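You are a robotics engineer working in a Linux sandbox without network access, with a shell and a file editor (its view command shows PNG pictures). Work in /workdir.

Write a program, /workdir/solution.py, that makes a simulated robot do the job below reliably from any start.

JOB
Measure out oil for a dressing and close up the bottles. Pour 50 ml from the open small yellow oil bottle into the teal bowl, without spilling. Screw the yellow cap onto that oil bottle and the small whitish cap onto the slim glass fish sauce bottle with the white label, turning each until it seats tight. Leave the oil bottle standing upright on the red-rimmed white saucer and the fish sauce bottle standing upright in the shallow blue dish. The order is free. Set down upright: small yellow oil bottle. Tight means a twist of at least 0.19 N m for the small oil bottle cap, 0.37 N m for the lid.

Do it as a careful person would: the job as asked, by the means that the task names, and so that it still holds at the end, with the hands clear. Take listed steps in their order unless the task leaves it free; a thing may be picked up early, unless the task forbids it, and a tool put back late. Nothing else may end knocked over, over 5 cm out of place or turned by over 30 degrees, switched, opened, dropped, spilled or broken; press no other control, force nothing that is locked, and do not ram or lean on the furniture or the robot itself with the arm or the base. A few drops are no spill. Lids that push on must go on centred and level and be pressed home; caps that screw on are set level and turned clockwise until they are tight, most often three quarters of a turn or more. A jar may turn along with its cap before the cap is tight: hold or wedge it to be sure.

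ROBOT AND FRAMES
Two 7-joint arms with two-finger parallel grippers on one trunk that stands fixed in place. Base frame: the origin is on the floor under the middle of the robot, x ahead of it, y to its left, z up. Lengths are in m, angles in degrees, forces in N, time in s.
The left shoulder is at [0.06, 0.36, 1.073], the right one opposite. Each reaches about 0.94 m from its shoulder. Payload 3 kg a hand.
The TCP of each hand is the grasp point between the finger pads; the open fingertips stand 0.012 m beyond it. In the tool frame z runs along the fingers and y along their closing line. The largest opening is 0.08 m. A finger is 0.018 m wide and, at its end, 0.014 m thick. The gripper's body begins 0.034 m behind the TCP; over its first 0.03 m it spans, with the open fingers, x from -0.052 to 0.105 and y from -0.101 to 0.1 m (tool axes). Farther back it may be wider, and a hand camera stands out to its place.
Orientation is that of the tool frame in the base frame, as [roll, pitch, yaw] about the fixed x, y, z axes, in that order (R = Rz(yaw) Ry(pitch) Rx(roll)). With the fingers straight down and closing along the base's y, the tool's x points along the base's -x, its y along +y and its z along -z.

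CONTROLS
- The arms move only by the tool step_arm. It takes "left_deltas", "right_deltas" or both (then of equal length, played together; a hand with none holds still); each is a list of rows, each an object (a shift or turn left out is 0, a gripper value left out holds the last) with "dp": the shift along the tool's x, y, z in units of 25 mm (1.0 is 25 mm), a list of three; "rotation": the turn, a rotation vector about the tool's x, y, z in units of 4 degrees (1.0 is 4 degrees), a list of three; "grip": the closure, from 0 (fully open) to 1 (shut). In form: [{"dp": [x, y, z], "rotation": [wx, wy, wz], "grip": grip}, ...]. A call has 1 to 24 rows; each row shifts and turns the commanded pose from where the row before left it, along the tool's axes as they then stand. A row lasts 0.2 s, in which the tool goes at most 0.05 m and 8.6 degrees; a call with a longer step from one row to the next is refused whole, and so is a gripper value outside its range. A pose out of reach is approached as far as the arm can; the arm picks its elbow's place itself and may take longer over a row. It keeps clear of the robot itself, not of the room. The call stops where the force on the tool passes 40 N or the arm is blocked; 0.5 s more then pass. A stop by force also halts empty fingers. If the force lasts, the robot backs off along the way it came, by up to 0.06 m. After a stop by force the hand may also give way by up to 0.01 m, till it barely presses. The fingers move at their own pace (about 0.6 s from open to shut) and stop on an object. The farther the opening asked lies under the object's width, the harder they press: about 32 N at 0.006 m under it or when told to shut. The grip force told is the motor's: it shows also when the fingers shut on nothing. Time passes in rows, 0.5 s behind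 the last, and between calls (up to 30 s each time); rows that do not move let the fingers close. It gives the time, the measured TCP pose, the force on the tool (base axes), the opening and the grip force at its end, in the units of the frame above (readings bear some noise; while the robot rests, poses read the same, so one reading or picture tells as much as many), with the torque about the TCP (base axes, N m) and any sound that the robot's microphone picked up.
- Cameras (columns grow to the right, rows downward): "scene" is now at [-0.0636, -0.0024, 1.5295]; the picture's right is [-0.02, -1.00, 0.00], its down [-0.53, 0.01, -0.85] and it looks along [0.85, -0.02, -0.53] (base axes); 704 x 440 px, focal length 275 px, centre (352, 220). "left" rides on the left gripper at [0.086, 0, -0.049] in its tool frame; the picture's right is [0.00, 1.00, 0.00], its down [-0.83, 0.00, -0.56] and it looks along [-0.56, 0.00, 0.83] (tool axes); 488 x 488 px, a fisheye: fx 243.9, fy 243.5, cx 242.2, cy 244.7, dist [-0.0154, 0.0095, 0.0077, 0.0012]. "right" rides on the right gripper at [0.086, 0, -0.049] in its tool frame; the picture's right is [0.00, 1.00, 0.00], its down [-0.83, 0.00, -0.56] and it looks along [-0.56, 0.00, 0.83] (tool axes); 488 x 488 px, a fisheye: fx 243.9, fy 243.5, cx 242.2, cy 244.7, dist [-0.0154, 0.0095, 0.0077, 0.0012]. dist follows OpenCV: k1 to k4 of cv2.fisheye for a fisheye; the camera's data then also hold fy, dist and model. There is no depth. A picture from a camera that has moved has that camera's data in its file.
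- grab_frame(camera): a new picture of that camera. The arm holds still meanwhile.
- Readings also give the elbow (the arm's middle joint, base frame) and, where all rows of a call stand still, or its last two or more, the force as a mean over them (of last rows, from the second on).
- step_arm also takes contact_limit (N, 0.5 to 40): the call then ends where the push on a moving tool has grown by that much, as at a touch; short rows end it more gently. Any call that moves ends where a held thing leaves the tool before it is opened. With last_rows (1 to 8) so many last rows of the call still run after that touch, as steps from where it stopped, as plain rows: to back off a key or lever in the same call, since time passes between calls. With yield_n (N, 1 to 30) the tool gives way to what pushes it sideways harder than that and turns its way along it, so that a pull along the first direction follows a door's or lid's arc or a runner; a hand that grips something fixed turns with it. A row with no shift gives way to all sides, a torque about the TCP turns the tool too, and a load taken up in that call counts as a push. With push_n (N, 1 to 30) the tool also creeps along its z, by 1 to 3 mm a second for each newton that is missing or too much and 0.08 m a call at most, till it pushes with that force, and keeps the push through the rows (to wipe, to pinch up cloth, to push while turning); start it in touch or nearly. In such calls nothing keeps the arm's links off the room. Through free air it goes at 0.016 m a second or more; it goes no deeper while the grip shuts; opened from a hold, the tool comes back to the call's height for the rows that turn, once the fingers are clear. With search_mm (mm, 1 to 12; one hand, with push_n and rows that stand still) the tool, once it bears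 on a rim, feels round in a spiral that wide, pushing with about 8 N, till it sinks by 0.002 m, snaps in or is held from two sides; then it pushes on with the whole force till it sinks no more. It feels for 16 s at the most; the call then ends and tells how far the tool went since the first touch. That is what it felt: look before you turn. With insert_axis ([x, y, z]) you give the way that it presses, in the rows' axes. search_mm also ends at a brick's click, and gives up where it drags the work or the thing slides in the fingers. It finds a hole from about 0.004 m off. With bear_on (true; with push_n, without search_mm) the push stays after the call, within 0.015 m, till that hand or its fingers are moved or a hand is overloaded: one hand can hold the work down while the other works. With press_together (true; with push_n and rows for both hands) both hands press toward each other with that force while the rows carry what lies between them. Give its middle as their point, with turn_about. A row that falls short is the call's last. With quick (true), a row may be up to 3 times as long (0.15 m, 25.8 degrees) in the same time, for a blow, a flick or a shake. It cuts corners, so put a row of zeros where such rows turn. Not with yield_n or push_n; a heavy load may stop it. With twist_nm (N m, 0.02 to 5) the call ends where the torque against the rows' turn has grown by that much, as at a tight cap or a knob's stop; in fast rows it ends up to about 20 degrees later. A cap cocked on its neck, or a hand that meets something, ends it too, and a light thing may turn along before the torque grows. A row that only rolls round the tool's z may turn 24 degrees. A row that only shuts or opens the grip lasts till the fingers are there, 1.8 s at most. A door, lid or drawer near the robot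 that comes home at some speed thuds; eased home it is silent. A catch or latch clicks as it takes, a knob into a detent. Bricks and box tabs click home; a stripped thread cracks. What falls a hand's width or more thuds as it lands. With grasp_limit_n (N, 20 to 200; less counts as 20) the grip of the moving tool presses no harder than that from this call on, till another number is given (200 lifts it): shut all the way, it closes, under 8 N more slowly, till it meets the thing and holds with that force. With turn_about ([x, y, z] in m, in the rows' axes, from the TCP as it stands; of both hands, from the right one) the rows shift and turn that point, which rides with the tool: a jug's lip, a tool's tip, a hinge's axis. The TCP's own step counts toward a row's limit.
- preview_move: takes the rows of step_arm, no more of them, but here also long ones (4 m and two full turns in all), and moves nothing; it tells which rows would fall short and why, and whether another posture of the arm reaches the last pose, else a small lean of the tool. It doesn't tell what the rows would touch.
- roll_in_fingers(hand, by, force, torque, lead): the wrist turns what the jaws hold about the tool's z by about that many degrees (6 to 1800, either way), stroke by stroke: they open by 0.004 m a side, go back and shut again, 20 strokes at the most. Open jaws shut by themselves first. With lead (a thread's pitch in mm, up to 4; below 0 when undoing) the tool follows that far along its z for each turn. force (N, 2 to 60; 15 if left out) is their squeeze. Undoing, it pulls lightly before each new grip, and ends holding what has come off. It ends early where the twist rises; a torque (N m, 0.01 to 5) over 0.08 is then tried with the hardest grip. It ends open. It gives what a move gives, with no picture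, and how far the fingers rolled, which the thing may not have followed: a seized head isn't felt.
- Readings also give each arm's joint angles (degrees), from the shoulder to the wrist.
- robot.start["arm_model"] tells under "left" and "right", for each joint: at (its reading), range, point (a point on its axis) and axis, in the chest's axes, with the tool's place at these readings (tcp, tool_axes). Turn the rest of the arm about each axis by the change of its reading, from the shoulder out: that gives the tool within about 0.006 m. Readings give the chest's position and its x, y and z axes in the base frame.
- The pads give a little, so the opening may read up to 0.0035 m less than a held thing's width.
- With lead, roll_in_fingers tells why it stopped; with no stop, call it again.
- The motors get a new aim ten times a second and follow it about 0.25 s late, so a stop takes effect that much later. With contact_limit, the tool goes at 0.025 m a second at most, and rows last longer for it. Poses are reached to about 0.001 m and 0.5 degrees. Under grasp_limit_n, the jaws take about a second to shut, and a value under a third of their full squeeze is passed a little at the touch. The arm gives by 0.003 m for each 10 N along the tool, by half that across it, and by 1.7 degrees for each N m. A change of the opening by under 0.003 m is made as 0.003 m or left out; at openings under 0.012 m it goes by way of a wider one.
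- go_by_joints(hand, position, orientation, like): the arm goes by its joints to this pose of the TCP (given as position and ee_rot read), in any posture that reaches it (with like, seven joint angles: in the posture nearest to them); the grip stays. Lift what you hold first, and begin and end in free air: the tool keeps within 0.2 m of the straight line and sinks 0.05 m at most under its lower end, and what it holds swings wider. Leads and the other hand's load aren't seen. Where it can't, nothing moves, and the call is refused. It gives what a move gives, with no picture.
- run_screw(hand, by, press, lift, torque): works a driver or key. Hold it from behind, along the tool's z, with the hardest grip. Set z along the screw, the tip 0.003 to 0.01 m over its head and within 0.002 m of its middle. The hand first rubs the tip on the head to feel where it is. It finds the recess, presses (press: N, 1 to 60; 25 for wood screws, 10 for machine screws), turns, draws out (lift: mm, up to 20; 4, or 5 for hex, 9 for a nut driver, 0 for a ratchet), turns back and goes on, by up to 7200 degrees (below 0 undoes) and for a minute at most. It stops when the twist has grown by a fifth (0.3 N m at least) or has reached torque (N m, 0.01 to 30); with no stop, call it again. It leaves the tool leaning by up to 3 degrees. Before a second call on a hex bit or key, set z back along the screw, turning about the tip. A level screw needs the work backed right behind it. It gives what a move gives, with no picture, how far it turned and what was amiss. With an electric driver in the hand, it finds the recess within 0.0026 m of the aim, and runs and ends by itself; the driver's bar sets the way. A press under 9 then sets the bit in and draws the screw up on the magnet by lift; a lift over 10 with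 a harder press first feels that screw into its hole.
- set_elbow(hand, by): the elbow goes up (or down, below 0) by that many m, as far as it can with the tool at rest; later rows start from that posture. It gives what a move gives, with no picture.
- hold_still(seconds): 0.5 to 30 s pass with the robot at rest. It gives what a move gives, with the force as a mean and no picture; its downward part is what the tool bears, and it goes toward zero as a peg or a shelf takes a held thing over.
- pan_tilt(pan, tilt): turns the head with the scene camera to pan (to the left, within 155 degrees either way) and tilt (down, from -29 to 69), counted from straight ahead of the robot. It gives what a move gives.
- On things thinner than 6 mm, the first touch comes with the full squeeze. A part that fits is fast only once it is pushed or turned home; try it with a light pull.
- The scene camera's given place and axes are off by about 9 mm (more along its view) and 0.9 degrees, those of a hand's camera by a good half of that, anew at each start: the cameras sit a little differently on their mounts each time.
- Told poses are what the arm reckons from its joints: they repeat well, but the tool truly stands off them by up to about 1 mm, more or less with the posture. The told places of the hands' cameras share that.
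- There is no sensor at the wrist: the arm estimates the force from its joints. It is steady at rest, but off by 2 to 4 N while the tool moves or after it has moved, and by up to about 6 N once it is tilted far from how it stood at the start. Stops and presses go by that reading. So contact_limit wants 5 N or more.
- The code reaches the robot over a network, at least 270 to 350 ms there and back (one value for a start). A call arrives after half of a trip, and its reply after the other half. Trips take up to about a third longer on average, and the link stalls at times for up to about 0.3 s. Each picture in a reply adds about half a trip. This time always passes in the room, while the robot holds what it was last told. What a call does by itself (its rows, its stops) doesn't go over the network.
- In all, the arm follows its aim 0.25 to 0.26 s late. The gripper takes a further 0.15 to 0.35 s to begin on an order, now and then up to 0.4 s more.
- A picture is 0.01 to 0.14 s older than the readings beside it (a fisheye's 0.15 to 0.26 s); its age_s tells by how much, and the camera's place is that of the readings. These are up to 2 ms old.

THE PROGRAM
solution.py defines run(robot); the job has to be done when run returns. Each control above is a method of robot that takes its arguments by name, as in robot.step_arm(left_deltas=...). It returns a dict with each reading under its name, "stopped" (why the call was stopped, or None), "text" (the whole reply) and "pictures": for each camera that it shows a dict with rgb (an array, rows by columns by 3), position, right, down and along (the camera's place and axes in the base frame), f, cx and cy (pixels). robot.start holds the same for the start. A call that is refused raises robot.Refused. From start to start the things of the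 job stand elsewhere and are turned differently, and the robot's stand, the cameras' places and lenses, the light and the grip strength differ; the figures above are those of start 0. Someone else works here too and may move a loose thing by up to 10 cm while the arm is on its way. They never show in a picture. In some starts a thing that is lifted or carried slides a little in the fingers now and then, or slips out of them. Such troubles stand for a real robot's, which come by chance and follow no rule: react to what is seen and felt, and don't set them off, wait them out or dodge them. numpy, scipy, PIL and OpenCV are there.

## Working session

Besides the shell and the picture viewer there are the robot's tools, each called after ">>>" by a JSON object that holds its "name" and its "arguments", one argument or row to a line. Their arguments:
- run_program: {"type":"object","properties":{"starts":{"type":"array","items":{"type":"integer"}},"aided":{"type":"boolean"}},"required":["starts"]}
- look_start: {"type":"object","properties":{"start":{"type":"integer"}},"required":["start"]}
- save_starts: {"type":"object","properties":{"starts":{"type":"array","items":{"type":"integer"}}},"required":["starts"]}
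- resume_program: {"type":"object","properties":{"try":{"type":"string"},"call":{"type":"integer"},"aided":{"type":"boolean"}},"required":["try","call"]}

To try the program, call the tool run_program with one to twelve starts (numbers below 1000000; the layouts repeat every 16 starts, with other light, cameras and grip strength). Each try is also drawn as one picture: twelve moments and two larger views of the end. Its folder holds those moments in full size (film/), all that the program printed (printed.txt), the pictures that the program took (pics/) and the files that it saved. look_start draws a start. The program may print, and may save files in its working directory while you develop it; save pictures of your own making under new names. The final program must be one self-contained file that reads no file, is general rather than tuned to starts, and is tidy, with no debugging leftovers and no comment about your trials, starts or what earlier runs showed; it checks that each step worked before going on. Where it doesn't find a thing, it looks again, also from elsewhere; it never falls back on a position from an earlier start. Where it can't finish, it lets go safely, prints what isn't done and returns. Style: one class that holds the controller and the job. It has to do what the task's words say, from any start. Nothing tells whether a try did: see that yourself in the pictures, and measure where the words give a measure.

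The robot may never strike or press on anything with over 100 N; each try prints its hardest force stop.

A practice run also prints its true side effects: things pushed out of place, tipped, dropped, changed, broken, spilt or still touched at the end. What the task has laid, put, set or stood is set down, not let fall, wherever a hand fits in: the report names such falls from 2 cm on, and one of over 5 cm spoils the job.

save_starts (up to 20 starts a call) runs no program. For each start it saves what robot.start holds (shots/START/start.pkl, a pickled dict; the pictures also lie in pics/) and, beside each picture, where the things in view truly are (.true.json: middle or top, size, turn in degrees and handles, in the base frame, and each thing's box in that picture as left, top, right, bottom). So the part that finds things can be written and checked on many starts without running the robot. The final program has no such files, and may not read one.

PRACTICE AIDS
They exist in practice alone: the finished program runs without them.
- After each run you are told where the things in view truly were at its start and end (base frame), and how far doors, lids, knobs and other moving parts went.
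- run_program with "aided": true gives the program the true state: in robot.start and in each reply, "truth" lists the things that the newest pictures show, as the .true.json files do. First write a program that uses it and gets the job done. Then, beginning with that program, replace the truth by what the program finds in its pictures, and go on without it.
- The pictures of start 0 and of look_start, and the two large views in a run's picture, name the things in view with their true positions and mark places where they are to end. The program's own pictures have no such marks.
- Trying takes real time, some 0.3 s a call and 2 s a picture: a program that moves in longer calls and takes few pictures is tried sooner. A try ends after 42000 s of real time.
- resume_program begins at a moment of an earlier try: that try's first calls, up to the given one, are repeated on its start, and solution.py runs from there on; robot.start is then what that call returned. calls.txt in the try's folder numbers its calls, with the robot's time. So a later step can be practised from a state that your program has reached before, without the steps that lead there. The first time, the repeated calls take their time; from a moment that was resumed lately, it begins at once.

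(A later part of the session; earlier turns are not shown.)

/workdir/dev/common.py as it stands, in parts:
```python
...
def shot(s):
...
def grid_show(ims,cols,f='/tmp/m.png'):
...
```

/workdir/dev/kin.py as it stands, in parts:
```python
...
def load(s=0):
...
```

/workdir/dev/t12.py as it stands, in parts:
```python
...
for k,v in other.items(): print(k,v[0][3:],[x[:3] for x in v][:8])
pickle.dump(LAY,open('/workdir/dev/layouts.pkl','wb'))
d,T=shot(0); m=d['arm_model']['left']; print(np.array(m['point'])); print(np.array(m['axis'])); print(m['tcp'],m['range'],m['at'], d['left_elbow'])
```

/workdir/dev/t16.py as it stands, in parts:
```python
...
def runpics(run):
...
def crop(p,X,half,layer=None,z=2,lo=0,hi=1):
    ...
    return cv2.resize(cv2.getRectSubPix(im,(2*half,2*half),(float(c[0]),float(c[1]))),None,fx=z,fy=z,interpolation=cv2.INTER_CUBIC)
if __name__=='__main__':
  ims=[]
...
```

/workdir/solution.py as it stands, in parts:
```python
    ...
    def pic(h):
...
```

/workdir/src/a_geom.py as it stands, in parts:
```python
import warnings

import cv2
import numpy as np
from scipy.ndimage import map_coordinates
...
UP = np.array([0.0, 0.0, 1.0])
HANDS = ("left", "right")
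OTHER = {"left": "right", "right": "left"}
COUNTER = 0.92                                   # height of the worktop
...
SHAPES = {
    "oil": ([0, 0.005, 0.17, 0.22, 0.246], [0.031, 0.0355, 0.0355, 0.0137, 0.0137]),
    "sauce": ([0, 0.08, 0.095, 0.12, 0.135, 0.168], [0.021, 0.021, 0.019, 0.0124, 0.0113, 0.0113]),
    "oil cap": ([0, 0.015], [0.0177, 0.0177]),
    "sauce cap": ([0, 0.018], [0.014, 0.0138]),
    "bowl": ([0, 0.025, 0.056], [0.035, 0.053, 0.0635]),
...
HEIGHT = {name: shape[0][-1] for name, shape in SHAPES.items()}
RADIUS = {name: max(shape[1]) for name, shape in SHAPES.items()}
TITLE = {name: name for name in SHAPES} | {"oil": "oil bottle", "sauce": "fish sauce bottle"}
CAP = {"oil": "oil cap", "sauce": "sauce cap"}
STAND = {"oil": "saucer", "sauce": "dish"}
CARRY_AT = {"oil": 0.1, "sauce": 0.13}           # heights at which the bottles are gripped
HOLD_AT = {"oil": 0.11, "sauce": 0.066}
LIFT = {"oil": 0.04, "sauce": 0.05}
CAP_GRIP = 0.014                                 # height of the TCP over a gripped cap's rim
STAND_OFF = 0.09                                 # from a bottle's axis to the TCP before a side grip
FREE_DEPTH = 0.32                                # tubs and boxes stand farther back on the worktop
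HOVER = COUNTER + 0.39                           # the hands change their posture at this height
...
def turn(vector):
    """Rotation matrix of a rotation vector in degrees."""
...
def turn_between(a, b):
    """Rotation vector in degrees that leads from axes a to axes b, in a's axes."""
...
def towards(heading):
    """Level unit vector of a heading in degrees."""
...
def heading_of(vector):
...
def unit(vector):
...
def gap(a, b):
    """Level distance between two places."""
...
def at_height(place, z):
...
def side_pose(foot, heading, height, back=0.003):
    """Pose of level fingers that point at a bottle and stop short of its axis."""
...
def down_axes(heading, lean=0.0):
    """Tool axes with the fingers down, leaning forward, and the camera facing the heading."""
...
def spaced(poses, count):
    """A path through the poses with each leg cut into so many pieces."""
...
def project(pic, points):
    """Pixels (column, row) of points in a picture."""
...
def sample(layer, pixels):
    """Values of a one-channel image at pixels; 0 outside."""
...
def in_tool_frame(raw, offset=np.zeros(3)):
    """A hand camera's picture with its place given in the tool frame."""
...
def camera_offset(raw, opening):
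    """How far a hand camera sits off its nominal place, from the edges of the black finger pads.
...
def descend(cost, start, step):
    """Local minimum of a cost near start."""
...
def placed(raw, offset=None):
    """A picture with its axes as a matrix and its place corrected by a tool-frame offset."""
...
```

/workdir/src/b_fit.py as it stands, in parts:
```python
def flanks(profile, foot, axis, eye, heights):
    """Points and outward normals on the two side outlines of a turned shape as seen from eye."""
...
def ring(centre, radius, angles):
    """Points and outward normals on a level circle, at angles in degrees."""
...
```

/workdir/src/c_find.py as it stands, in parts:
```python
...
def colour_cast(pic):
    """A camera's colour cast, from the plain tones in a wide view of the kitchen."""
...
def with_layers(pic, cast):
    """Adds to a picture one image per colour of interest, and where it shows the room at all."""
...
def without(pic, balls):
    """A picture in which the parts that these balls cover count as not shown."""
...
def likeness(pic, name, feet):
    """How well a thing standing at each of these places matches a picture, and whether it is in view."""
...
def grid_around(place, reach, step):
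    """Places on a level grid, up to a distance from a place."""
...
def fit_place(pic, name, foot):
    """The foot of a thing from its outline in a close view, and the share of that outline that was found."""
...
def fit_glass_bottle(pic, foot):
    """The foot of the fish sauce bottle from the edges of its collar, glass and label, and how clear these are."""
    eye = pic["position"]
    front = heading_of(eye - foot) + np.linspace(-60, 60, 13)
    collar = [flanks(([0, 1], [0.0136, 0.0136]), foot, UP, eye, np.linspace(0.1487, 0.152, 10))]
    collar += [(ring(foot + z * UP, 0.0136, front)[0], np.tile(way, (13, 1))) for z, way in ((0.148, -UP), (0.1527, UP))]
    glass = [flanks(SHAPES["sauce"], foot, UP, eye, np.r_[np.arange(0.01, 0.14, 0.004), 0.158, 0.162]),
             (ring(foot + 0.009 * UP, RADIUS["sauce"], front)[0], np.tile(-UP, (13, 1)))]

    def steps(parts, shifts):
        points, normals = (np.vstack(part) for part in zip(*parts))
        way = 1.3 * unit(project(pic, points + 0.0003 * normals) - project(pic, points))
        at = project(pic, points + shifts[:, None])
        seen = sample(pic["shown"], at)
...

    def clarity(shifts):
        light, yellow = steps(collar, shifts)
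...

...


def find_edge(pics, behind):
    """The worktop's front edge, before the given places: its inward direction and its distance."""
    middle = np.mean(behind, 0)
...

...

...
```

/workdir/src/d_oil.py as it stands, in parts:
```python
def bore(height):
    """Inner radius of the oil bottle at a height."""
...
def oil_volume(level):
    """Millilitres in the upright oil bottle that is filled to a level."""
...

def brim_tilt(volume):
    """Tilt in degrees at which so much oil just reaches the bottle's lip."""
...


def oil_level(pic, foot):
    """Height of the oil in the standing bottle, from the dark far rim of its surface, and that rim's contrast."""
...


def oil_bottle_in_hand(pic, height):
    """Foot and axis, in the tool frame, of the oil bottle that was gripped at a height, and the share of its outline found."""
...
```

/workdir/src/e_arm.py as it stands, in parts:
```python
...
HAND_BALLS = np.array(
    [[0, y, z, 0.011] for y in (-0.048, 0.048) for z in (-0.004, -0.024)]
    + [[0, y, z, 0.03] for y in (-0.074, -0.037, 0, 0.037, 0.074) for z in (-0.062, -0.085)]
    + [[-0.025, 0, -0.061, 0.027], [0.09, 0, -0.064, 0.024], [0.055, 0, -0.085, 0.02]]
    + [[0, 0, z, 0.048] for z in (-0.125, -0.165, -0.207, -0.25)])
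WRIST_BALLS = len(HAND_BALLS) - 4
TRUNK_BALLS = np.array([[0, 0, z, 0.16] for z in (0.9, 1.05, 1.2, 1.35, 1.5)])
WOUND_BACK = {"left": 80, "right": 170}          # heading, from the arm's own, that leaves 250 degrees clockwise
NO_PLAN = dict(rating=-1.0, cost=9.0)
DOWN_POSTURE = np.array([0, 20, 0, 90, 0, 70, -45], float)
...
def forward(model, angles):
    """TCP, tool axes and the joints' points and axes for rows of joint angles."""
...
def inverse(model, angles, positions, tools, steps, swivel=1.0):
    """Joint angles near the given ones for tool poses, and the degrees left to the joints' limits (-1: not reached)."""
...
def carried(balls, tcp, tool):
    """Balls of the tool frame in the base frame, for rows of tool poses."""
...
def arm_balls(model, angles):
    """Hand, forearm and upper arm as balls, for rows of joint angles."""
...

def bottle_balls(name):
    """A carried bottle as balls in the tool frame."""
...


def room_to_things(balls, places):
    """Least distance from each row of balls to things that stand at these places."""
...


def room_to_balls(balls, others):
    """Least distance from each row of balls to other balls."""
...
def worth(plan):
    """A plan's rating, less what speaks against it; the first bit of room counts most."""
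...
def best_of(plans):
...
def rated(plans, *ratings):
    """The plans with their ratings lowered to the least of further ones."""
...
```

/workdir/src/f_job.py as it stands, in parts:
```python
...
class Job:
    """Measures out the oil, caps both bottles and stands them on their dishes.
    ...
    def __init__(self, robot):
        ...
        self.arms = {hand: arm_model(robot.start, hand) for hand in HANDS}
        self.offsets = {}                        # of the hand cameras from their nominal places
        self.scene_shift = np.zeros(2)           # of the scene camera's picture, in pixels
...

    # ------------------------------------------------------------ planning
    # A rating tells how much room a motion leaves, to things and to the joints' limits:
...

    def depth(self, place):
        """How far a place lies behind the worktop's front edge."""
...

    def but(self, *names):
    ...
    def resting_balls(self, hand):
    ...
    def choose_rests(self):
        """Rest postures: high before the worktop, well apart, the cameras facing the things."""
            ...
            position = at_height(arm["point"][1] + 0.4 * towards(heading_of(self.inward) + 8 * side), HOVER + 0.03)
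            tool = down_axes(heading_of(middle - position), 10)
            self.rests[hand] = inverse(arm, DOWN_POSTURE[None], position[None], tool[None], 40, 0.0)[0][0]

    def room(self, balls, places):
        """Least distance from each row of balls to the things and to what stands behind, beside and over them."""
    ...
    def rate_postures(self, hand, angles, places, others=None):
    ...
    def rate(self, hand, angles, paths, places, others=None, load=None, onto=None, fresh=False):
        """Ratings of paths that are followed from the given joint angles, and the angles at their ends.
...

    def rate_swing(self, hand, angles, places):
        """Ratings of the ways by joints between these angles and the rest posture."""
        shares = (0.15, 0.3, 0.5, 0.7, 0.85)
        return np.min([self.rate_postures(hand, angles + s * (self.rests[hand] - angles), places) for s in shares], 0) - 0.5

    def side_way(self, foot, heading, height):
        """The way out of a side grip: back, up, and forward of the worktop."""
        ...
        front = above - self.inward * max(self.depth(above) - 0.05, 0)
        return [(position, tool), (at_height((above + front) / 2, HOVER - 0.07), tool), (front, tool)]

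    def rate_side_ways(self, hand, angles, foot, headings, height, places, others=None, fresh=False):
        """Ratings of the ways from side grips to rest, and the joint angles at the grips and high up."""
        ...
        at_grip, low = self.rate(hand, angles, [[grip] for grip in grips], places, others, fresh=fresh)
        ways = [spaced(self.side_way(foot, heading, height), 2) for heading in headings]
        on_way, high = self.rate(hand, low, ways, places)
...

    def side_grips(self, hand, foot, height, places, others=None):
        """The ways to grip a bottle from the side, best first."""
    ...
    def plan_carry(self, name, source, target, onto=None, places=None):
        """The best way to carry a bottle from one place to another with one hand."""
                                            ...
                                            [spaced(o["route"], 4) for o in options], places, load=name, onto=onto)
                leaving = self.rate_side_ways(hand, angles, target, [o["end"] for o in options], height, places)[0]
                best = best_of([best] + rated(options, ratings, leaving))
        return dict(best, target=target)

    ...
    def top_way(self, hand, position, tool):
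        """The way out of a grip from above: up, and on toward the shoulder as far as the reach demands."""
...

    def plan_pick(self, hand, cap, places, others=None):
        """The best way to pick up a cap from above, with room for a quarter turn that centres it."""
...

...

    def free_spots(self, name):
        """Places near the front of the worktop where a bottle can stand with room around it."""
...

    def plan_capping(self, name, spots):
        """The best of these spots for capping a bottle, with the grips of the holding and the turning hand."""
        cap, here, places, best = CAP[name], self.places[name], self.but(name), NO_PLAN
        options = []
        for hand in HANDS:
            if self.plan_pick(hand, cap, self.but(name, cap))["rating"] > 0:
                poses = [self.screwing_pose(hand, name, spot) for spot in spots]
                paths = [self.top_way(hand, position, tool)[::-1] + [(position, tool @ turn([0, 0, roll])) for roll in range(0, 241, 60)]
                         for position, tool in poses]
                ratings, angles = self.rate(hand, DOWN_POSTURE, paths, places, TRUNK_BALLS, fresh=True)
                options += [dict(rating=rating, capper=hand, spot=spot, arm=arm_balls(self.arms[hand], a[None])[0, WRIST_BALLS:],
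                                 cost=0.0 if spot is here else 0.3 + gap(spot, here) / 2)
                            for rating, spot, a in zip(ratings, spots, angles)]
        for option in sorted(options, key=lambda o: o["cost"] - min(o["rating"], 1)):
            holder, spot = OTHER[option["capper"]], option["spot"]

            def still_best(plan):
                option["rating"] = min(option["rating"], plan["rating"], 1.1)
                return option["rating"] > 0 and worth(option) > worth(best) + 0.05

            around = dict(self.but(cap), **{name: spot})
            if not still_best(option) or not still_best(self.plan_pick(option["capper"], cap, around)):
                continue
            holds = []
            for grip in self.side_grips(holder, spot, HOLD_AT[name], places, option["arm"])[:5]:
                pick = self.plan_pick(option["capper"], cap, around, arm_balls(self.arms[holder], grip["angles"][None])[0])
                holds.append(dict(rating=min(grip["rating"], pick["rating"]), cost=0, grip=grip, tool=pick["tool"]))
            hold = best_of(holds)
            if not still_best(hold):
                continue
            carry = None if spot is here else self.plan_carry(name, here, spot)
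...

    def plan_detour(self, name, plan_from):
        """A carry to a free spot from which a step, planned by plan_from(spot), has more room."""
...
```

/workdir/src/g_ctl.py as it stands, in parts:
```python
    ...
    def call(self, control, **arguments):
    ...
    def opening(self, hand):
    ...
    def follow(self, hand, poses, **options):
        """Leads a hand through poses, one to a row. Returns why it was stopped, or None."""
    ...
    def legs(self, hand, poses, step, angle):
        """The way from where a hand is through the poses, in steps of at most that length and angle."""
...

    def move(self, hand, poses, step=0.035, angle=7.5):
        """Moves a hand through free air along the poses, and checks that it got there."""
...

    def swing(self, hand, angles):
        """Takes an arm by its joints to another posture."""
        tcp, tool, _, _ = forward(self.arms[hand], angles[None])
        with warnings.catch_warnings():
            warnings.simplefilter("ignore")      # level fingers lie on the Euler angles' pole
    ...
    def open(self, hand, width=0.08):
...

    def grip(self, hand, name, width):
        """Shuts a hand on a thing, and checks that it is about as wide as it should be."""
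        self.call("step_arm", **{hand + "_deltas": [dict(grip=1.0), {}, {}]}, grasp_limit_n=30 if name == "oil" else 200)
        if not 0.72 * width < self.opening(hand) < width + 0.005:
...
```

View /tmp/m.png

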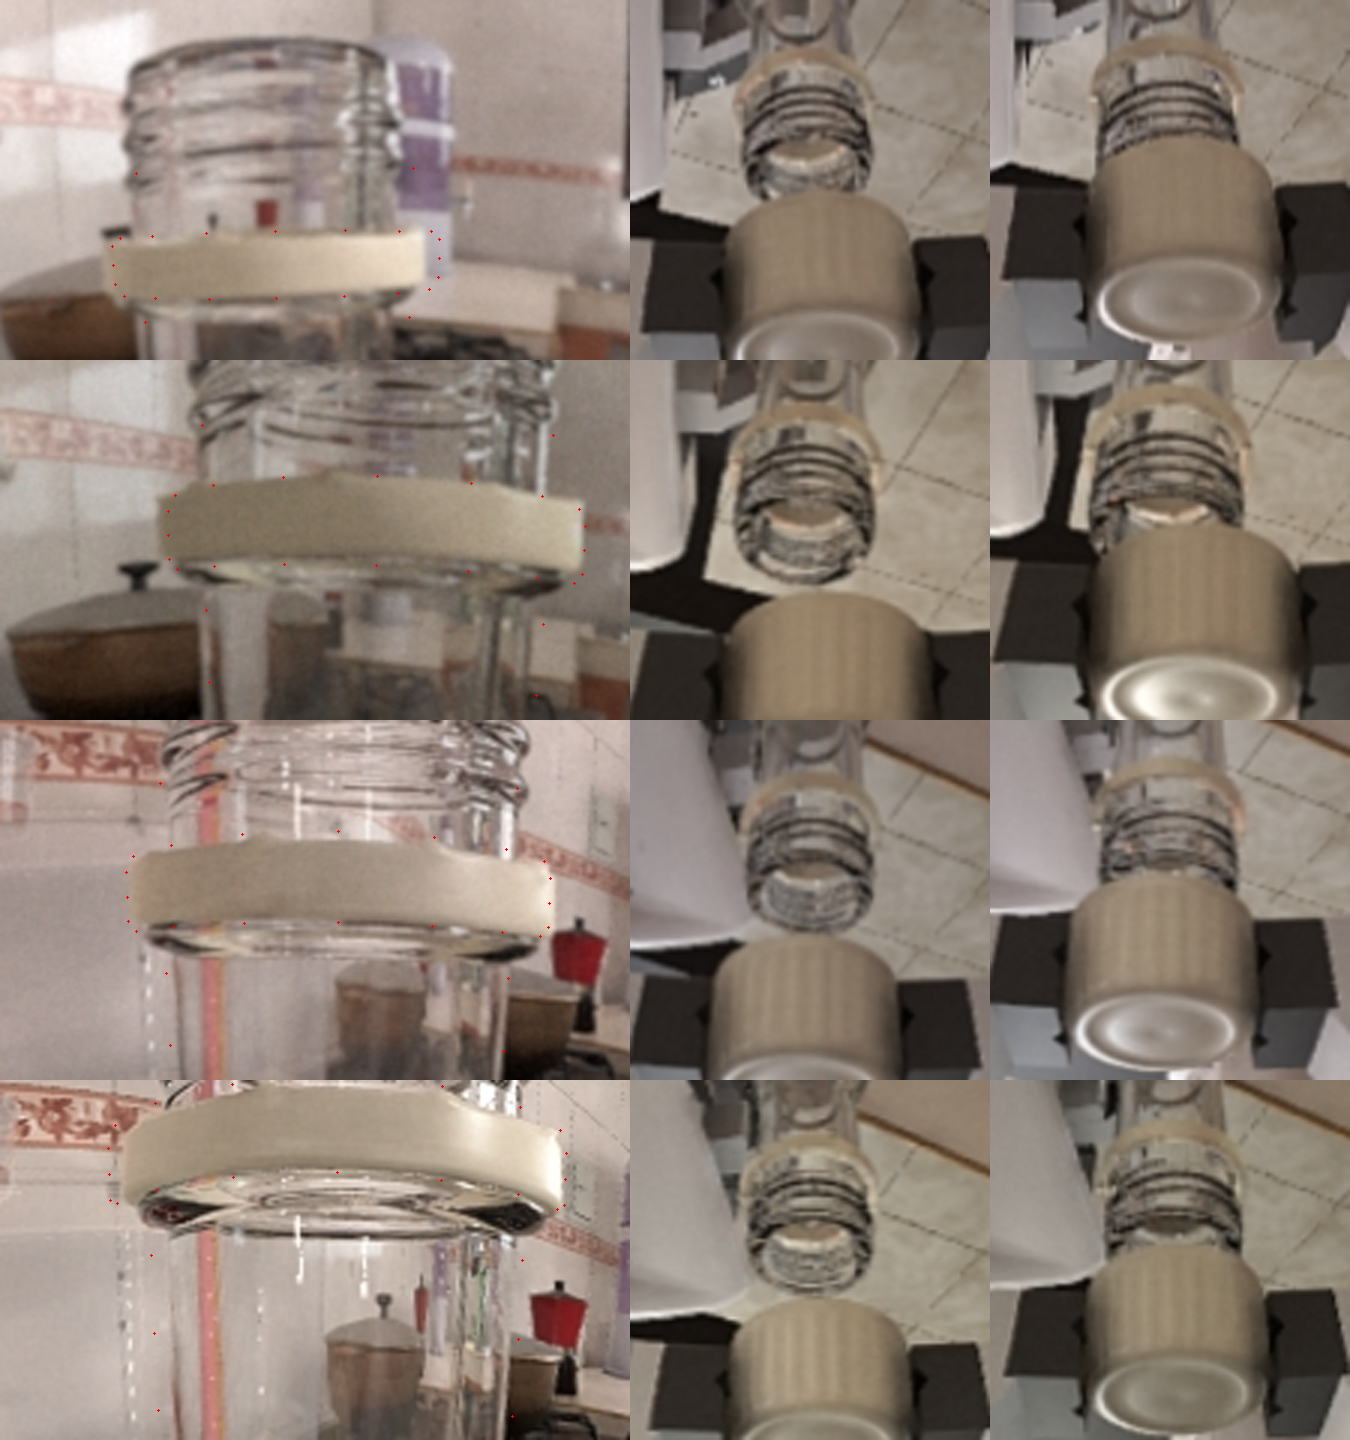

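```bash
cd /workdir; python - <<'E'
p='/workdir/src/c_find.py'; s=open(p).read()
a=s.index('def find_edge')
s=s[:a]+'''def distance_to_collar(pic, foot):
    """Level distance from a camera to the fish sauce bottle right before it, from the width of its collar."""
    distance, step = gap(foot, pic["position"]), 0.0001
    across = unit(np.cross(UP, foot - pic["position"]))
    out = np.arange(COLLAR - 0.0025, COLLAR + 0.0035, step)
    ends = []
    for side in (across, -across):
        pixels = project(pic, foot + out[:, None, None] * side + np.linspace(0.1492, 0.1515, 8)[:, None] * UP)
        light, yellow = (sample(pic[layer], pixels).mean(1) for layer in ("light", "yellow"))
        ends.append(np.log(0.03 + np.hypot(0.5 * (light[8:] - light[:-8]), 3 * (yellow[8:] - yellow[:-8]))))
    left, right = np.meshgrid(out[4:-4], out[4:-4], indexing="ij")
    score = ends[0][:, None] + ends[1] - ((left - right) / 0.003) ** 2 - ((left + right - 2.07 * COLLAR) / 0.003) ** 2
    half_width = (left + right).flat[score.argmax()] / 2
    return COLLAR / np.sin(np.arctan2(half_width, distance))


'''+s[a:]
s=s.replace("[0.0136, 0.0136]","[COLLAR, COLLAR]").replace("0.0136, front","COLLAR, front")
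open(p,'w').write(s)
p='/workdir/src/a_geom.py'; s=open(p).read()
s=s.replace('CAP_GRIP = ','COLLAR = 0.0135                                  # radius of the band round the fish sauce bottle\'s neck\nCAP_GRIP = ')
open(p,'w').write(s)
E
cd dev; cat > t22.py <<'E'
from t16 import *
for s in (1,17,49,6,38):
    R=runpics(f'010_start{s}'); p,t=R[6]; foot=at_height(t[0][0],COUNTER); a=unit((foot-p['position'])*[1,1,0])
    print(s,[round((distance_to_collar(p,foot+d*a)-gap(foot,p['position']))*1000,1) for d in (-0.004,0,0.004)])
E
python t22.py; sed -n '/def run/,$p' ../runs/009_start0/solution.py 2>/dev/null | head -50; ls ../runs/009_start0
```

```text
1 [np.float64(-0.0), np.float64(0.0), np.float64(1.7)]
17 [np.float64(-4.4), np.float64(-3.7), np.float64(0.9)]
49 [np.float64(-1.3), np.float64(-1.1), np.float64(-0.7)]
6 [np.float64(-3.2), np.float64(-0.7), np.float64(1.8)]
38 [np.float64(1.0), np.float64(1.4), np.float64(5.4)]
def run(robot):
    so=sys.stdout; sys.stdout=open('log.txt','w',buffering=1); t0=time.time(); out=[]
    s=int(os.getcwd().split('start')[-1]); b=Bot(robot); h='left'
    T={t['name']:np.array(t['centre']) for t in robot.start['truth']}
    oil=T['small oil bottle']; bowl=T['cheese bowl']*[1,1,0]+[0,0,0.92]; R=side(-50); f=R[:,2]; foot=np.array([oil[0],oil[1],0.92])
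    off=C.camera_offset(robot.start['pictures'][h],0.08)[0]
    def at(back,z): return foot-back*f+[0,0,z]
    def follow(poses,**k):
        p0,R0=b.pose(h); rows=[]
        for p,Rn in poses:
            rows.append({'dp':(R0.T@(p-p0)/0.025).tolist(),'rotation':(C.turn_between(R0,Rn)/4).tolist()}); p0,R0=p,Rn
        r=b.call('step_arm',left_deltas=rows,**k); b.show(h); return r
    def gauge():
        p=C.with_layers(C.placed(b.pic(h),off)); ft,sh=C.fit_oil_bottle(p,foot); lv,c=C.oil_level(p,ft)
        print('GAUGE',ft,sh,lv,c,C.oil_volume(lv)); return ft,lv
    b.joints(h,at(0.1,0.3),R,like=[2,33,6,101,116,62,39])
    b.move('right',[bowl[0]-0.06,bowl[1]-0.10,1.13],down(60,10))
    b.move(h,at(0.08,0.15),R); foot,lv=gauge()
    gz=max(0.08,lv+0.04-0.086)
    b.move(h,at(0.04,gz),R); foot,lv=gauge(); vol=C.oil_volume(lv); out.append('lv %.4f'%lv)
    d=C.towards(-85); ax=np.cross(C.UP,d)
    def pose(t):
        Q=C.turn(ax*t); c,sn=np.cos(np.radians(t)),np.sin(np.radians(t))
        mouth=bowl-(0.02+0.146*(1-sn))*d+[0,0,max(0.025+0.246*c+0.036*sn,0.095)]
        return mouth-0.146*Q@C.UP-0.004*Q@f,Q@R
    for over,n in PLAN[s]:
        brim=C.brim_tilt(vol); print('POUR',over,n,brim)
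        b.move(h,at(0.004,0.1),R,step=0.02); b.grip(h,1.0,grasp_limit_n=30); b.pic(h)
        b.move(h,at(0.004,0.125),R,step=0.0125); b.move(h,*pose(0),step=0.02); b.pic(h)
        follow([pose(t) for t in np.linspace(0,brim-8,17)[1:]]); b.pic(h)
        top=brim+over
        follow([pose(t) for t in list(np.linspace(brim-8,top,6)[1:])+[top]*n+[top-3,top-7,top-11,top-14]]); b.pic('right')
        follow([pose(t) for t in np.linspace(top-14,0,12)[1:]]); b.pic(h)
        b.move(h,at(0.004,0.105),R,step=0.02)
        b.move(h,at(0.004,0.097),R,step=0.004,contact_limit=8); b.grip(h,0.0)
        b.move(h,at(0.04,gz),R,step=0.02); foot,lv=gauge(); v2=C.oil_volume(lv); b.pic('right')
        out.append('(%.1f %d: %.1f)'%(over,n,vol-v2)); vol=v2
    for k in range(4): b.call('hold_still',seconds=1.5)
    gauge()
    sys.stdout=so; print('wall',round(time.time()-t0),*out)
calls.txt
film.png
log.txt
printed.txt
solution.py
```

```bash
cd /workdir; python - <<'E'
p='/workdir/src/c_find.py'; s=open(p).read()
a=s.index('def distance_to_collar'); b=s.index('def find_edge')
s=s[:a]+'''def neck_shift(pic, foot):
    """How far the fish sauce bottle's glittering thread, seen from above, lies to the side of where it is expected."""
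    eye = pic["position"]
    parts = [flanks(([0, 1], [0.0117, 0.0117]), foot, UP, eye, np.linspace(0.156, 0.166, 10)),
             ring(foot + 0.167 * UP, 0.011, heading_of(foot - eye) + np.r_[-90:-29:10, 30:91:10])]
    points, normals = (np.vstack(part) for part in zip(*parts))
    shifts = np.arange(-0.006, 0.0061, 0.0001)[:, None] * unit(np.cross(UP, foot - eye))
    outward = np.arange(-0.002, 0.0026, 0.0005)[:, None, None]
    light = sample(pic["light"], project(pic, shifts[:, None, None] + points + outward * normals))
    change = np.tanh(abs(np.diff(light, axis=1)) / 0.12).mean(2)
    return shifts[np.argmax(change @ [0.2, 0.2, 0.6, 1, 1, 0, -1, -1, -1])]


'''+s[b:]
open(p,'w').write(s)
E
cd dev; cat > t22.py <<'E'
from t16 import *
ims=[]
for s in (1,17,49,6,38,33,22):
    R=runpics(f'010_start{s}'); p,t=R[10 if s not in (33,22) else 5]; foot=at_height(t[0][0],COUNTER); a=unit((foot-p['position'])*[1,1,0]); c=np.cross(UP,a)
    print(s,np.array([(neck_shift(p,foot+d*a+e*c)@c+e)*1000 for d,e in ((0,0),(0.0015,0.003),(-0.0015,-0.003))]).round(1))
    f=foot+neck_shift(p,foot); P=np.vstack([flanks(([0, 1], [0.0117, 0.0117]), f, UP, p['position'], np.linspace(0.156, 0.166, 4))[0],ring(f+0.167*UP,0.011,np.arange(0,360,30.))[0]])
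    im=crop(p,foot+0.165*UP,40,None,4); c0=project(p,foot+0.165*UP)
    for u,v in (project(p,P)-c0+40)*4-0.5: cv2.circle(im,(int(round(u)),int(round(v))),1,(255,0,0),-1)
    ims.append(im)
grid_show(ims,4)
E
python t22.py
```

```text
1 [-0.1  0.  -0. ]
17 [-0.4 -0.2 -0.3]
49 [-1.1 -0.9 -0.8]
6 [ 0.  -0.2 -0.1]
38 [0.2 0.1 0.2]
33 [-0.8 -0.8 -0.8]
22 [-0.1 -0.2 -0.1]
```

View /tmp/m.png

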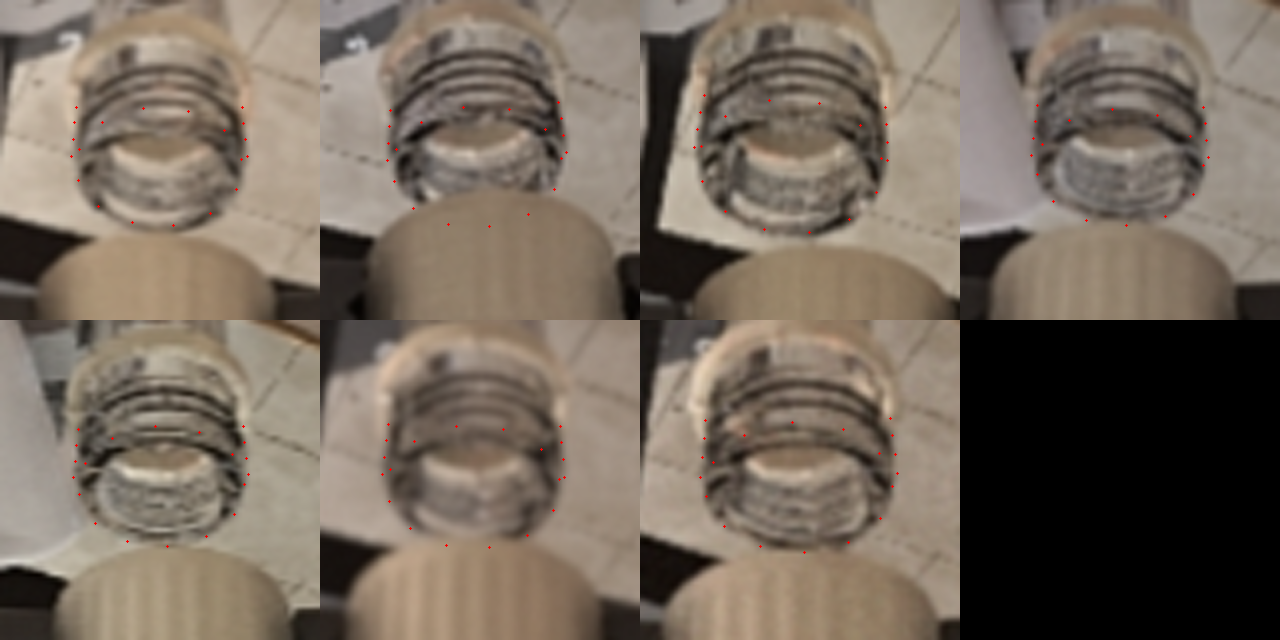

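```bash
cd /workdir; python - <<'E'
p='/workdir/src/c_find.py'; s=open(p).read()
a=s.index('def neck_shift'); b=s.index('def find_edge')
s=s[:a]+'''def neck_shift(pic, name, foot):
    """How far a bottle's thread, seen from above, lies to the side of where it is expected."""
    eye, top, radius = pic["position"], HEIGHT[name], SHAPES[name][1][-1]
    parts = [flanks(([0, 1], [radius + 0.0004] * 2), foot, UP, eye, top - np.linspace(0.002, 0.012, 10)),
             ring(foot + (top - 0.001) * UP, radius - 0.0003, heading_of(foot - eye) + np.r_[-90:-29:10, 30:91:10])]
    points, normals = (np.vstack(part) for part in zip(*parts))
    shifts = np.arange(-0.007, 0.0071, 0.0001)[:, None] * unit(np.cross(UP, foot - eye))
    pixels = project(pic, shifts[:, None, None] + points + np.arange(-0.002, 0.0026, 0.0005)[:, None, None] * normals)
    if name == "oil":
        change = -np.diff(sample(pic["yellow"], pixels), axis=1)
    else:
        change = np.tanh(abs(np.diff(sample(pic["light"], pixels), axis=1)) / 0.12)
    return shifts[np.argmax(change.mean(2) @ [0.2, 0.2, 0.6, 1, 1, 0, -1, -1, -1])]


'''+s[b:]
open(p,'w').write(s)

p='/workdir/src/d_oil.py'; s=open(p).read()
a=s.index('def brim_tilt'); b=s.index('def oil_level')
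s=s[:a]+'''def kept_volume(tilt, head):
    """Millilitres in the tilted oil bottle when the oil stands so high over its lip."""
    heights = np.linspace(0.002, HEIGHT["oil"], 300)
    radius, tilt = bore(heights), np.radians(np.atleast_1d(tilt))[:, None]
    surface = radius[-1] - (HEIGHT["oil"] - heights) / np.tan(tilt) - np.atleast_1d(head)[:, None] / np.sin(tilt)
    x = np.clip(surface / radius, -1, 1)
    return np.mean(radius ** 2 * (np.arccos(x) - x * np.sqrt(1 - x * x)), 1) * np.ptp(heights) * 1e6


def brim_tilt(volume, head=0.0):
    """Tilt in degrees at which so much oil stands that high over the bottle's lip."""
    tilts = np.arange(105.0, 40.0, -0.5)
    return float(np.interp(volume, kept_volume(tilts, head), tilts))


def outflow(volume, tilts):
    """Millilitres that run over the lip, as over a weir, while the bottle takes these tilts, one to a row."""
    heads, left = np.linspace(0, 0.03, 16), volume
    for tilt in np.interp(np.arange(0, len(tilts) - 1, 0.5), np.arange(len(tilts)), tilts):
        head = np.interp(left, kept_volume(tilt, heads), heads)
        left -= 0.69 * (max(head - 0.0025, 0) / 0.005) ** 2.18
    return volume - left


def dip_tilts(volume, amount):
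    """Tilts, one to a row, that let an amount out of a bottle with this volume; no oil runs at the first and last."""
    brim, steep = brim_tilt(volume), brim_tilt(volume, 0.012)

    def tilts(top, rows):
        return np.r_[np.linspace(brim - 8, top, 6), [top] * rows, top - np.array([3, 7, 11, 14])]

    rows = next((rows for rows in range(2, 15) if outflow(volume, tilts(steep, rows)) >= amount), 15)
    tops = np.linspace(brim, steep + 2, 24)
    return tilts(np.interp(amount, [outflow(volume, tilts(top, rows)) for top in tops], tops), rows)


'''+s[b:]
open(p,'w').write(s)

p='/workdir/src/e_arm.py'; s=open(p).read()
a=s.index('def bottle_balls'); b=s.index('def room_to_things')
s=s[:a]+'''def standing_balls(name, foot):
    """A standing bottle as balls."""
    heights = np.linspace(0.65 * RADIUS[name], HEIGHT[name] - 0.01, 10)
    return np.column_stack([foot + heights[:, None] * UP, np.interp(heights, *SHAPES[name])])


def bottle_balls(name):
    """A carried bottle as balls in the tool frame."""
    return standing_balls(name, -CARRY_AT[name] * UP)[:, [2, 1, 0, 3]]


'''+s[b:]
open(p,'w').write(s)

p='/workdir/src/a_geom.py'; s=open(p).read()
s=s.replace("import warnings\n","import warnings\nfrom collections import Counter\nfrom functools import partial\n")
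s=s.replace('''STAND_OFF = 0.09 ''','''SEATED = 0.011                                   # how far a cap sinks over its bottle's mouth
TIGHT = {"oil": 0.19, "sauce": 0.37}             # twists at which the caps are tight
WANTED = 50.0                                    # millilitres of oil
LOOK_AT = 0.14                                   # height of level fingers while their camera looks at a thing
STAND_OFF = 0.09 ''')
open(p,'w').write(s)

p='/workdir/src/f_job.py'; s=open(p).read()
a=s.index('        self.offsets = {} '); b=s.index('    # ------------------------------------------------------------ planning')
s=s[:a]+'''        pictures = robot.start["pictures"]
        self.casts = {camera: colour_cast(raw) for camera, raw in pictures.items()}
        self.offsets = {hand: camera_offset(pictures[hand], self.opening(hand))[0] for hand in HANDS}
        self.scene_turn = np.zeros(3)            # how far the scene camera's axes are off
        self.inward, self.edge = None, None      # the worktop's front edge
        self.rests = {}                          # each arm's joint angles at rest
        self.ways_out = {}                       # for each hand at work, the poses that lead it clear
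        self.holding = dict.fromkeys(HANDS)
        self.places = {}                         # the foot of each thing on the worktop
        self.missing = set(SHAPES)               # things that have to be looked for everywhere
        self.moves = Counter()                   # how often each thing seemed to have been moved
        self.caps_on = set()                     # bottles that wear their cap, tight or not
        self.poured = 0.0
        self.last_dip = None                     # volume before, and amount meant by, a dip not yet measured
        self.flow_gain = 1.0                     # measured outflow over reckoned outflow
        self.to_do = [("pour", "oil"), ("cap", "oil"), ("stand", "oil"), ("cap", "sauce"), ("stand", "sauce")]

'''+s[b:]
s=s.replace("heading_of(middle - position), 10)","heading_of(middle - position), 18)")
s=s.replace('''        return [(position, tool), (at_height((above + front) / 2, HOVER - 0.07), tool), (front, tool)]''','''        way = [position, at_height(position, COUNTER + LOOK_AT), at_height(0.8 * above + 0.2 * front, HOVER - 0.16),
               at_height((above + front) / 2, HOVER - 0.07), front]
        return [(position, tool) for position in way]''')
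s=s.replace("ways = [spaced(self.side_way(foot, heading, height), 2) for heading in headings]","ways = [self.side_way(foot, heading, height) for heading in headings]")
s=s.replace('''                leaving = self.rate_side_ways(hand, angles, target, [o["end"] for o in options], height, places)[0]
''','''                leaving, _, highs = self.rate_side_ways(hand, angles, target, [o["end"] for o in options], height, places)
                options = [dict(option, end_high=high) for option, high in zip(options, highs)]
''')
s=s.replace('''    def rate_swing(self, hand, angles, places):''','''    def rate_swing(self, hand, angles, places, others=None):''')
s=s.replace('''        shares = (0.15, 0.3, 0.5, 0.7, 0.85)
        return np.min([self.rate_postures(hand, angles + s * (self.rests[hand] - angles), places) for s in shares], 0) - 0.5''','''        postures = [angles + share * (self.rests[hand] - angles) for share in (0.15, 0.3, 0.5, 0.7, 0.85)]
        return np.min([self.rate_postures(hand, posture, places, others) for posture in postures], 0) - 0.5''')
a=s.index('    def plan_pick'); b=s.index('    def free_spots')
s=s[:a]+'''    def own_heading(self, hand, place):
        return heading_of(place - self.arms[hand]["point"][1])

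    def screwing_pose(self, hand, name, foot, roll, rise=0.0):
        """Pose of a hand whose cap is so high over a bottle's mouth, rolled clockwise from where it is wound back."""
        return (foot + (HEIGHT[name] + CAP_GRIP + rise) * UP,
                down_axes(self.own_heading(hand, foot) + WOUND_BACK[hand] - roll))

    def cap_way(self, hand, name, source, heading, foot):
        """The way of a cap, from where a hand with this heading has gripped it to over its bottle."""
        up = self.top_way(hand, source + CAP_GRIP * UP, down_axes(heading))
        down = self.top_way(hand, *self.screwing_pose(hand, name, foot, 90, -SEATED))[::-1]
        change = self.own_heading(hand, foot) + WOUND_BACK[hand] - 90 - heading
        across = [(up[-1][0] + share * (down[0][0] - up[-1][0]), down_axes(heading + share * change)) for share in (0.33, 0.67)]
        return up + across + down

    def plan_pick(self, hand, name, foot, others=None):
        """The best way to pick up a cap, with a quarter turn that centres it, and bring it to its bottle at a place."""
        if name in self.caps_on:
            return dict(rating=9.0, cost=0.0, heading=None)
        source, places = self.places[CAP[name]], dict(self.but(CAP[name]), **{name: foot})
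        headings = self.own_heading(hand, source) + np.arange(-105, 196, 15)
        paths = [[(source + CAP_GRIP * UP, down_axes(heading - roll)) for roll in (0, 30, 60, 90)] for heading in headings]
        ways_down = [self.top_way(hand, *path[0])[::-1] for path in paths]
        on_top, angles = self.rate(hand, DOWN_POSTURE, [way[:1] for way in ways_down], places, others, fresh=True)
        paths = [way[1:] + path + self.cap_way(hand, name, source, heading - 90, foot)[:-2]
                 for way, path, heading in zip(ways_down, paths, headings)]
        options = [dict(rating=9.0, heading=heading, cost=(headings[-1] - heading) / 1500) for heading in headings]
        return best_of(rated(options, on_top, self.rate_swing(hand, angles, places, others),
                             self.rate(hand, angles, paths, places, others)[0]))

'''+s[b:]
a=s.index('    def plan_capping'); b=s.index('    def plan_detour')
s=s[:a]+'''    def plan_capping(self, name, spots):
        """The best of these spots for capping a bottle, with the grips of the holding and the turning hand."""
        here, places, best, options = self.places[name], self.but(name), NO_PLAN, []
        for hand in HANDS:
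            paths = [self.top_way(hand, *self.screwing_pose(hand, name, spot, 90, -SEATED))[::-1]
                     + [self.screwing_pose(hand, name, spot, roll, -SEATED) for roll in (45, 0, 60, 120, 180, 240)] for spot in spots]
            ratings, angles = self.rate(hand, DOWN_POSTURE, paths, places, TRUNK_BALLS, fresh=True)
            options += [dict(rating=rating, capper=hand, spot=spot, arm=arm_balls(self.arms[hand], a[None])[0, WRIST_BALLS:],
                             cost=0.0 if spot is here else 0.3 + gap(spot, here) / 2)
                        for rating, spot, a in zip(ratings, spots, angles)]
        for option in sorted(options, key=lambda o: o["cost"] - min(o["rating"], 1)):
            capper, holder, spot = option["capper"], OTHER[option["capper"]], option["spot"]

            def still_best(plan):
                option["rating"] = min(option["rating"], plan["rating"], 1.1)
                return option["rating"] > 0 and worth(option) > worth(best) + 0.05

            grips = self.side_grips(holder, spot, HOLD_AT[name], places, option["arm"])[:5] if still_best(option) else []
            if not grips or not still_best(grips[0]) or not still_best(self.plan_pick(capper, name, spot, TRUNK_BALLS)):
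                continue
            picks = [self.plan_pick(capper, name, spot, arm_balls(self.arms[holder], grip["angles"][None])[0]) for grip in grips]
            pick = best_of([dict(pick, grip=grip, rating=min(pick["rating"], grip["rating"])) for pick, grip in zip(picks, grips)])
            if not still_best(pick):
                continue
            carry = None if spot is here else self.plan_carry(name, here, spot)
            if carry is None or still_best(carry):
                best = dict(option, grip=pick["grip"], heading=pick["heading"], carry=carry)
        return best

'''+s[b:]
open(p,'w').write(s)

p='/workdir/src/g_ctl.py'; s=open(p).read()
a=s.index('    def move('); b=s.index('    def swing')
s=s[:a]+'''    def off_by(self, hand, pose):
        """How far a hand is from a pose; a degree counts as 2 mm."""
        position, tool = self.pose(hand)
        return max(np.linalg.norm(position - pose[0]), 0.002 * np.linalg.norm(turn_between(tool, pose[1])))

    def move(self, hand, poses, step=0.035, angle=7.5):
        """Moves a hand through free air along the poses, and checks that it got there with what it holds."""
        stopped = self.follow(hand, self.legs(hand, poses, step, angle))
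        if not stopped and self.off_by(hand, poses[-1]) > 0.002:
            stopped = self.follow(hand, self.legs(hand, poses[-1:], step, angle))
        self.check_hold(hand)
        if stopped or self.off_by(hand, poses[-1]) > 0.006:
            raise RuntimeError(f"the {hand} hand didn't get where it should: {stopped or 'out of reach'}")

    def move_back(self, hand, way, step):
        """Takes a hand back to the start of a way, from wherever along it the hand is."""
        fine = spaced(way, 4)
        passed = (int(np.argmin([self.off_by(hand, pose) for pose in fine])) + 3) // 4
        self.move(hand, way[:max(passed, 1)][::-1], step)

    def lower(self, hand, z, force):
        """Lowers a hand slowly to a height, or till it bears on something with that force. Returns its height."""
        for _ in range(4):
            position, tool = self.pose(hand)
            self.follow(hand, self.legs(hand, [(at_height(position, z), tool)], 0.002, 1), contact_limit=force)
            reached = self.pose(hand)[0][2]
            if reached < z + 0.009 or reached > position[2] - 0.002:
                break
        return reached

    def roll(self, hand, angle, step, **options):
        """Rolls a hand clockwise about its fingers. Returns how far it went, and why it was stopped or None."""
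        count, before = max(1, int(np.ceil(abs(angle) / step))), self.angles(hand)[6]
        rows = [dict(rotation=[0.0, 0.0, float(angle / count / 4)])] * count
        stopped = self.call("step_arm", **{hand + "_deltas": rows}, **options)["stopped"]
        return np.copysign(self.angles(hand)[6] - before, angle), stopped

'''+s[b:]
s=s.replace('''    def grip(self, hand, name, width):
        """Shuts a hand on a thing, and checks that it is about as wide as it should be."""
''','''    def grip(self, hand, name, height=0.0):
        """Shuts a hand on a thing at a height, and checks that it is about as wide there as it should be."""
        width = 2 * np.interp(height, *SHAPES[name])
''')
s+='''
    def check_hold(self, hand):
        """Checks that a hand still has what it took; if not, the thing has to be looked for below."""
        name = self.holding[hand]
        if name and self.opening(hand) < 0.015:
            position, tool = self.pose(hand)
            below = at_height(position, COUNTER)
            self.open(hand)
            self.places[name] = below
            self.missing.add(name)
            self.ways_out[hand] = (self.side_way(below, heading_of(tool[:, 2]), position[2] - COUNTER) if name in CAP
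                                   else self.top_way(hand, position, tool))
            raise RuntimeError(f"the {TITLE[name]} slipped out of the {hand} hand")

    def withdraw(self):
        """Lets go and takes the hands to rest, one that works from above first."""
        for hand in sorted(self.ways_out, key=lambda hand: self.pose(hand)[1][2, 2]):
            position, tool = self.pose(hand)
            width = 0.08 if tool[2, 2] > -0.7 else 2 * RADIUS[self.holding[hand] or "oil cap"] + 0.01
            if self.holding[hand] or self.opening(hand) < width - 0.01:
                self.open(hand, width)
            way = [pose for pose in self.ways_out[hand] if pose[0][2] > position[2] - 0.02]
            if way:
                self.move(hand, [(at_height(place, max(place[2], position[2])), axes) for place, axes in way])
            self.ways_out[hand] = []
            self.swing(hand, self.rests[hand])
            if self.opening(hand) < 0.075:
                self.open(hand)
            del self.ways_out[hand]
'''
s=s.replace('''        tcp, tool, _, _ = forward(self.arms[hand], angles[None])
        with warn''','''        self.ways_out[hand] = []
        tcp, tool, _, _ = forward(self.arms[hand], angles[None])
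        with warn''').replace('''            self.ways_out[hand] = []
            self.swing(hand, self.rests''','''            self.swing(hand, self.rests''')
open(p,'w').write(s)
E
cat > src/h_look.py <<'E'
    # ------------------------------------------------------------ looking

    def view(self, camera):
        """A new picture, in which what the arms and their bottles cover counts as not shown."""
        raw = self.call("grab_frame", camera=camera)["pictures"][camera]
        pic = with_layers(placed(raw, self.offsets.get(camera)), self.casts[camera])
        if camera == "scene":
            pic["axes"] = turn(self.scene_turn) @ pic["axes"]
        for hand in HANDS:
            balls = arm_balls(self.arms[hand], self.angles(hand)[None])[0]
            if hand == camera:
                balls = np.delete(balls, range(4, len(HAND_BALLS)), 0)
            elif self.holding[hand] in CAP:
                position, tool = self.pose(hand)
                balls = np.vstack([balls, carried(bottle_balls(self.holding[hand]), position[None], tool[None])[0]])
            pic = without(pic, balls + [0, 0, 0, 0.004])
        return pic

    def views(self):
        return [self.view(camera) for camera in ("scene", *HANDS) if not self.holding.get(camera)]

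    def match(self, name, pics, feet):
        """How well a thing at each of these places matches the pictures; near views count most."""
        bottles = [standing_balls(other, place) + [0, 0, 0, 0.004] for other, place in self.but(name).items() if other in CAP]
        total, weights = 0.0, 0.3
        for pic in pics:
            score, in_view = likeness(without(pic, np.reshape(bottles, (-1, 4))), name, feet)
            weight = in_view / (0.05 + np.sum((feet - pic["position"]) ** 2, 1))
            total, weights = total + weight * score, weights + weight
        for other, place in self.but(name, STAND.get(name), *self.missing, *self.holding.values()).items():
            total *= np.linalg.norm((feet - place)[:, :2], axis=1) > RADIUS[name] + RADIUS[other] - 0.02
        return total / weights, weights > 0.3

    def refine(self, name, pics):
        """Betters a large thing's place by its outlines in the hand cameras' pictures."""
        if name in ("oil", "bowl", "saucer", "dish"):
            place = self.places[name]
            fits = [(*fit_place(pic, name, place), np.linalg.norm(place - pic["position"])) for pic in pics if "dist" in pic]
            fits = [(foot, distance ** -2) for foot, share, distance in fits if share > 0.6 and gap(foot, place) < 0.025]
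            self.places[name] = np.average([place] + [foot for foot, _ in fits], 0, [2.0] + [weight for _, weight in fits])

    def search(self, pics):
        """Looks for the missing things all over the worktop, the plainest first."""
        for name in ("bowl", "oil", "dish", "saucer", "sauce", "oil cap", "sauce cap"):
            if name not in self.missing:
                continue
            if self.inward is None:
                feet = grid_around(np.array([0.7, 0.1, COUNTER]), 0.9, 0.01)
                feet = feet[(feet[:, 0] > 0.3) & (feet[:, 0] < 1.15)]
            else:
                feet = grid_around(at_height(np.mean(list(self.places.values()), 0), COUNTER), 0.75, 0.005)
                feet = feet[(self.depth(feet) > 0.012) & (self.depth(feet) < 0.47)]
                if name != "saucer" and "saucer" in self.places:
                    feet = feet[self.room(np.c_[feet, np.zeros(len(feet))][:, None], {}) > 0]
            score, _ = self.match(name, pics, feet)
            if score.max() > 0.42:
                self.places[name] = feet[score.argmax()]
                self.missing.discard(name)
                self.refine(name, pics)
            if name == "dish" and self.inward is None:
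                return

    def track(self, pics):
        """Looks for each thing around its last place. Returns those that were moved, and those not seen at all."""
        moved, gone = [], []
        settled = [thing for name in CAP if ("stand", name) not in self.to_do for thing in (name, STAND[name])]
        for name, place in self.but(*self.missing, *self.holding.values(), *settled).items():
            feet = grid_around(place, 0.125, 0.004)
            feet = feet[self.depth(feet) > min(0.01, self.depth(place) - 0.01)]
            score, in_view = self.match(name, pics, feet)
            near = np.linalg.norm(feet - place, axis=1) < 0.013
            stayed = score[near].max() if in_view[near].all() else max(score[near].max(), 0.5)
            if score.max() > max(0.45, stayed + 0.2 + 0.1 * self.moves[name]):
                self.places[name] = feet[score.argmax()]
                self.moves[name] += 1
                self.refine(name, pics)
                moved.append(name)
            elif stayed < 0.15 - 0.1 * self.moves[name]:
                self.moves[name] += 1
                gone.append(name)
        return moved, gone

    def watch(self):
        """Checks, in the midst of a step, that the things still stand where the plan took them to be."""
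        moved, gone = self.track(self.views())
        if moved or gone:
            raise RuntimeError(f"the {TITLE[(moved + gone)[0]]} is no longer where it was")

    def locate(self, hand, name):
        """Finds a thing's exact place from near by. Returns the picture."""
        pic, place = self.view(hand), self.places[name]
        feet = grid_around(place, 0.03, 0.002)
        likeliest = feet[np.argmax(likeness(pic, name, feet)[0] - np.linalg.norm(feet - place, axis=1))]
        foot, share = max((fit_place(pic, name, start) for start in (place, likeliest)), key=lambda fit: fit[1])
        if share < 0.5:
            self.missing.add(name)
            raise RuntimeError(f"the {TITLE[name]} can't be made out where it should be")
        self.places[name] = foot
        if gap(foot, place) > 0.022:
            raise RuntimeError(f"the {TITLE[name]} is no longer where it was")
        return pic

    def peek(self):
        """Pictures from above the worktop's edge, at places all along it."""
        pics, along = [], np.cross(UP, self.inward)
        middle = np.mean(list(self.places.values()), 0) @ along
        for hand, sides in zip(HANDS, ((0.35, 0.1), (-0.35, -0.1))):
            for side in sides:
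                spot = at_height((self.edge + 0.03) * self.inward + (middle + side) * along, HOVER)
                shoulder = at_height(self.arms[hand]["point"][1], HOVER)
                position = shoulder + (spot - shoulder) * min(1, 0.6 / gap(spot, shoulder))
                tool = down_axes(heading_of(spot + 0.15 * self.inward - position))
                angles, margin = inverse(self.arms[hand], self.rests[hand][None], position[None], tool[None], 25, 0.0)
                if margin[0] > 4 and room_to_balls(arm_balls(self.arms[hand], angles), self.resting_balls(OTHER[hand]))[0] > 0.04:
                    self.swing(hand, angles[0])
                    pics.append(self.view(hand))
            self.withdraw()
        return pics

    def get_bearings(self):
        """Finds the worktop's edge by the plainest things on it, and takes the arms to rest. Returns the pictures."""
        pics = [self.view(hand) for hand in HANDS]
        self.search(pics)
        if len(self.places) < 3:
            self.search(pics + [self.view("scene")])
        if not self.places:
            raise RuntimeError("none of the things is in sight")
        self.inward, self.edge = find_edge(pics, np.array(list(self.places.values())))
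        self.choose_rests()
        for hand in HANDS:
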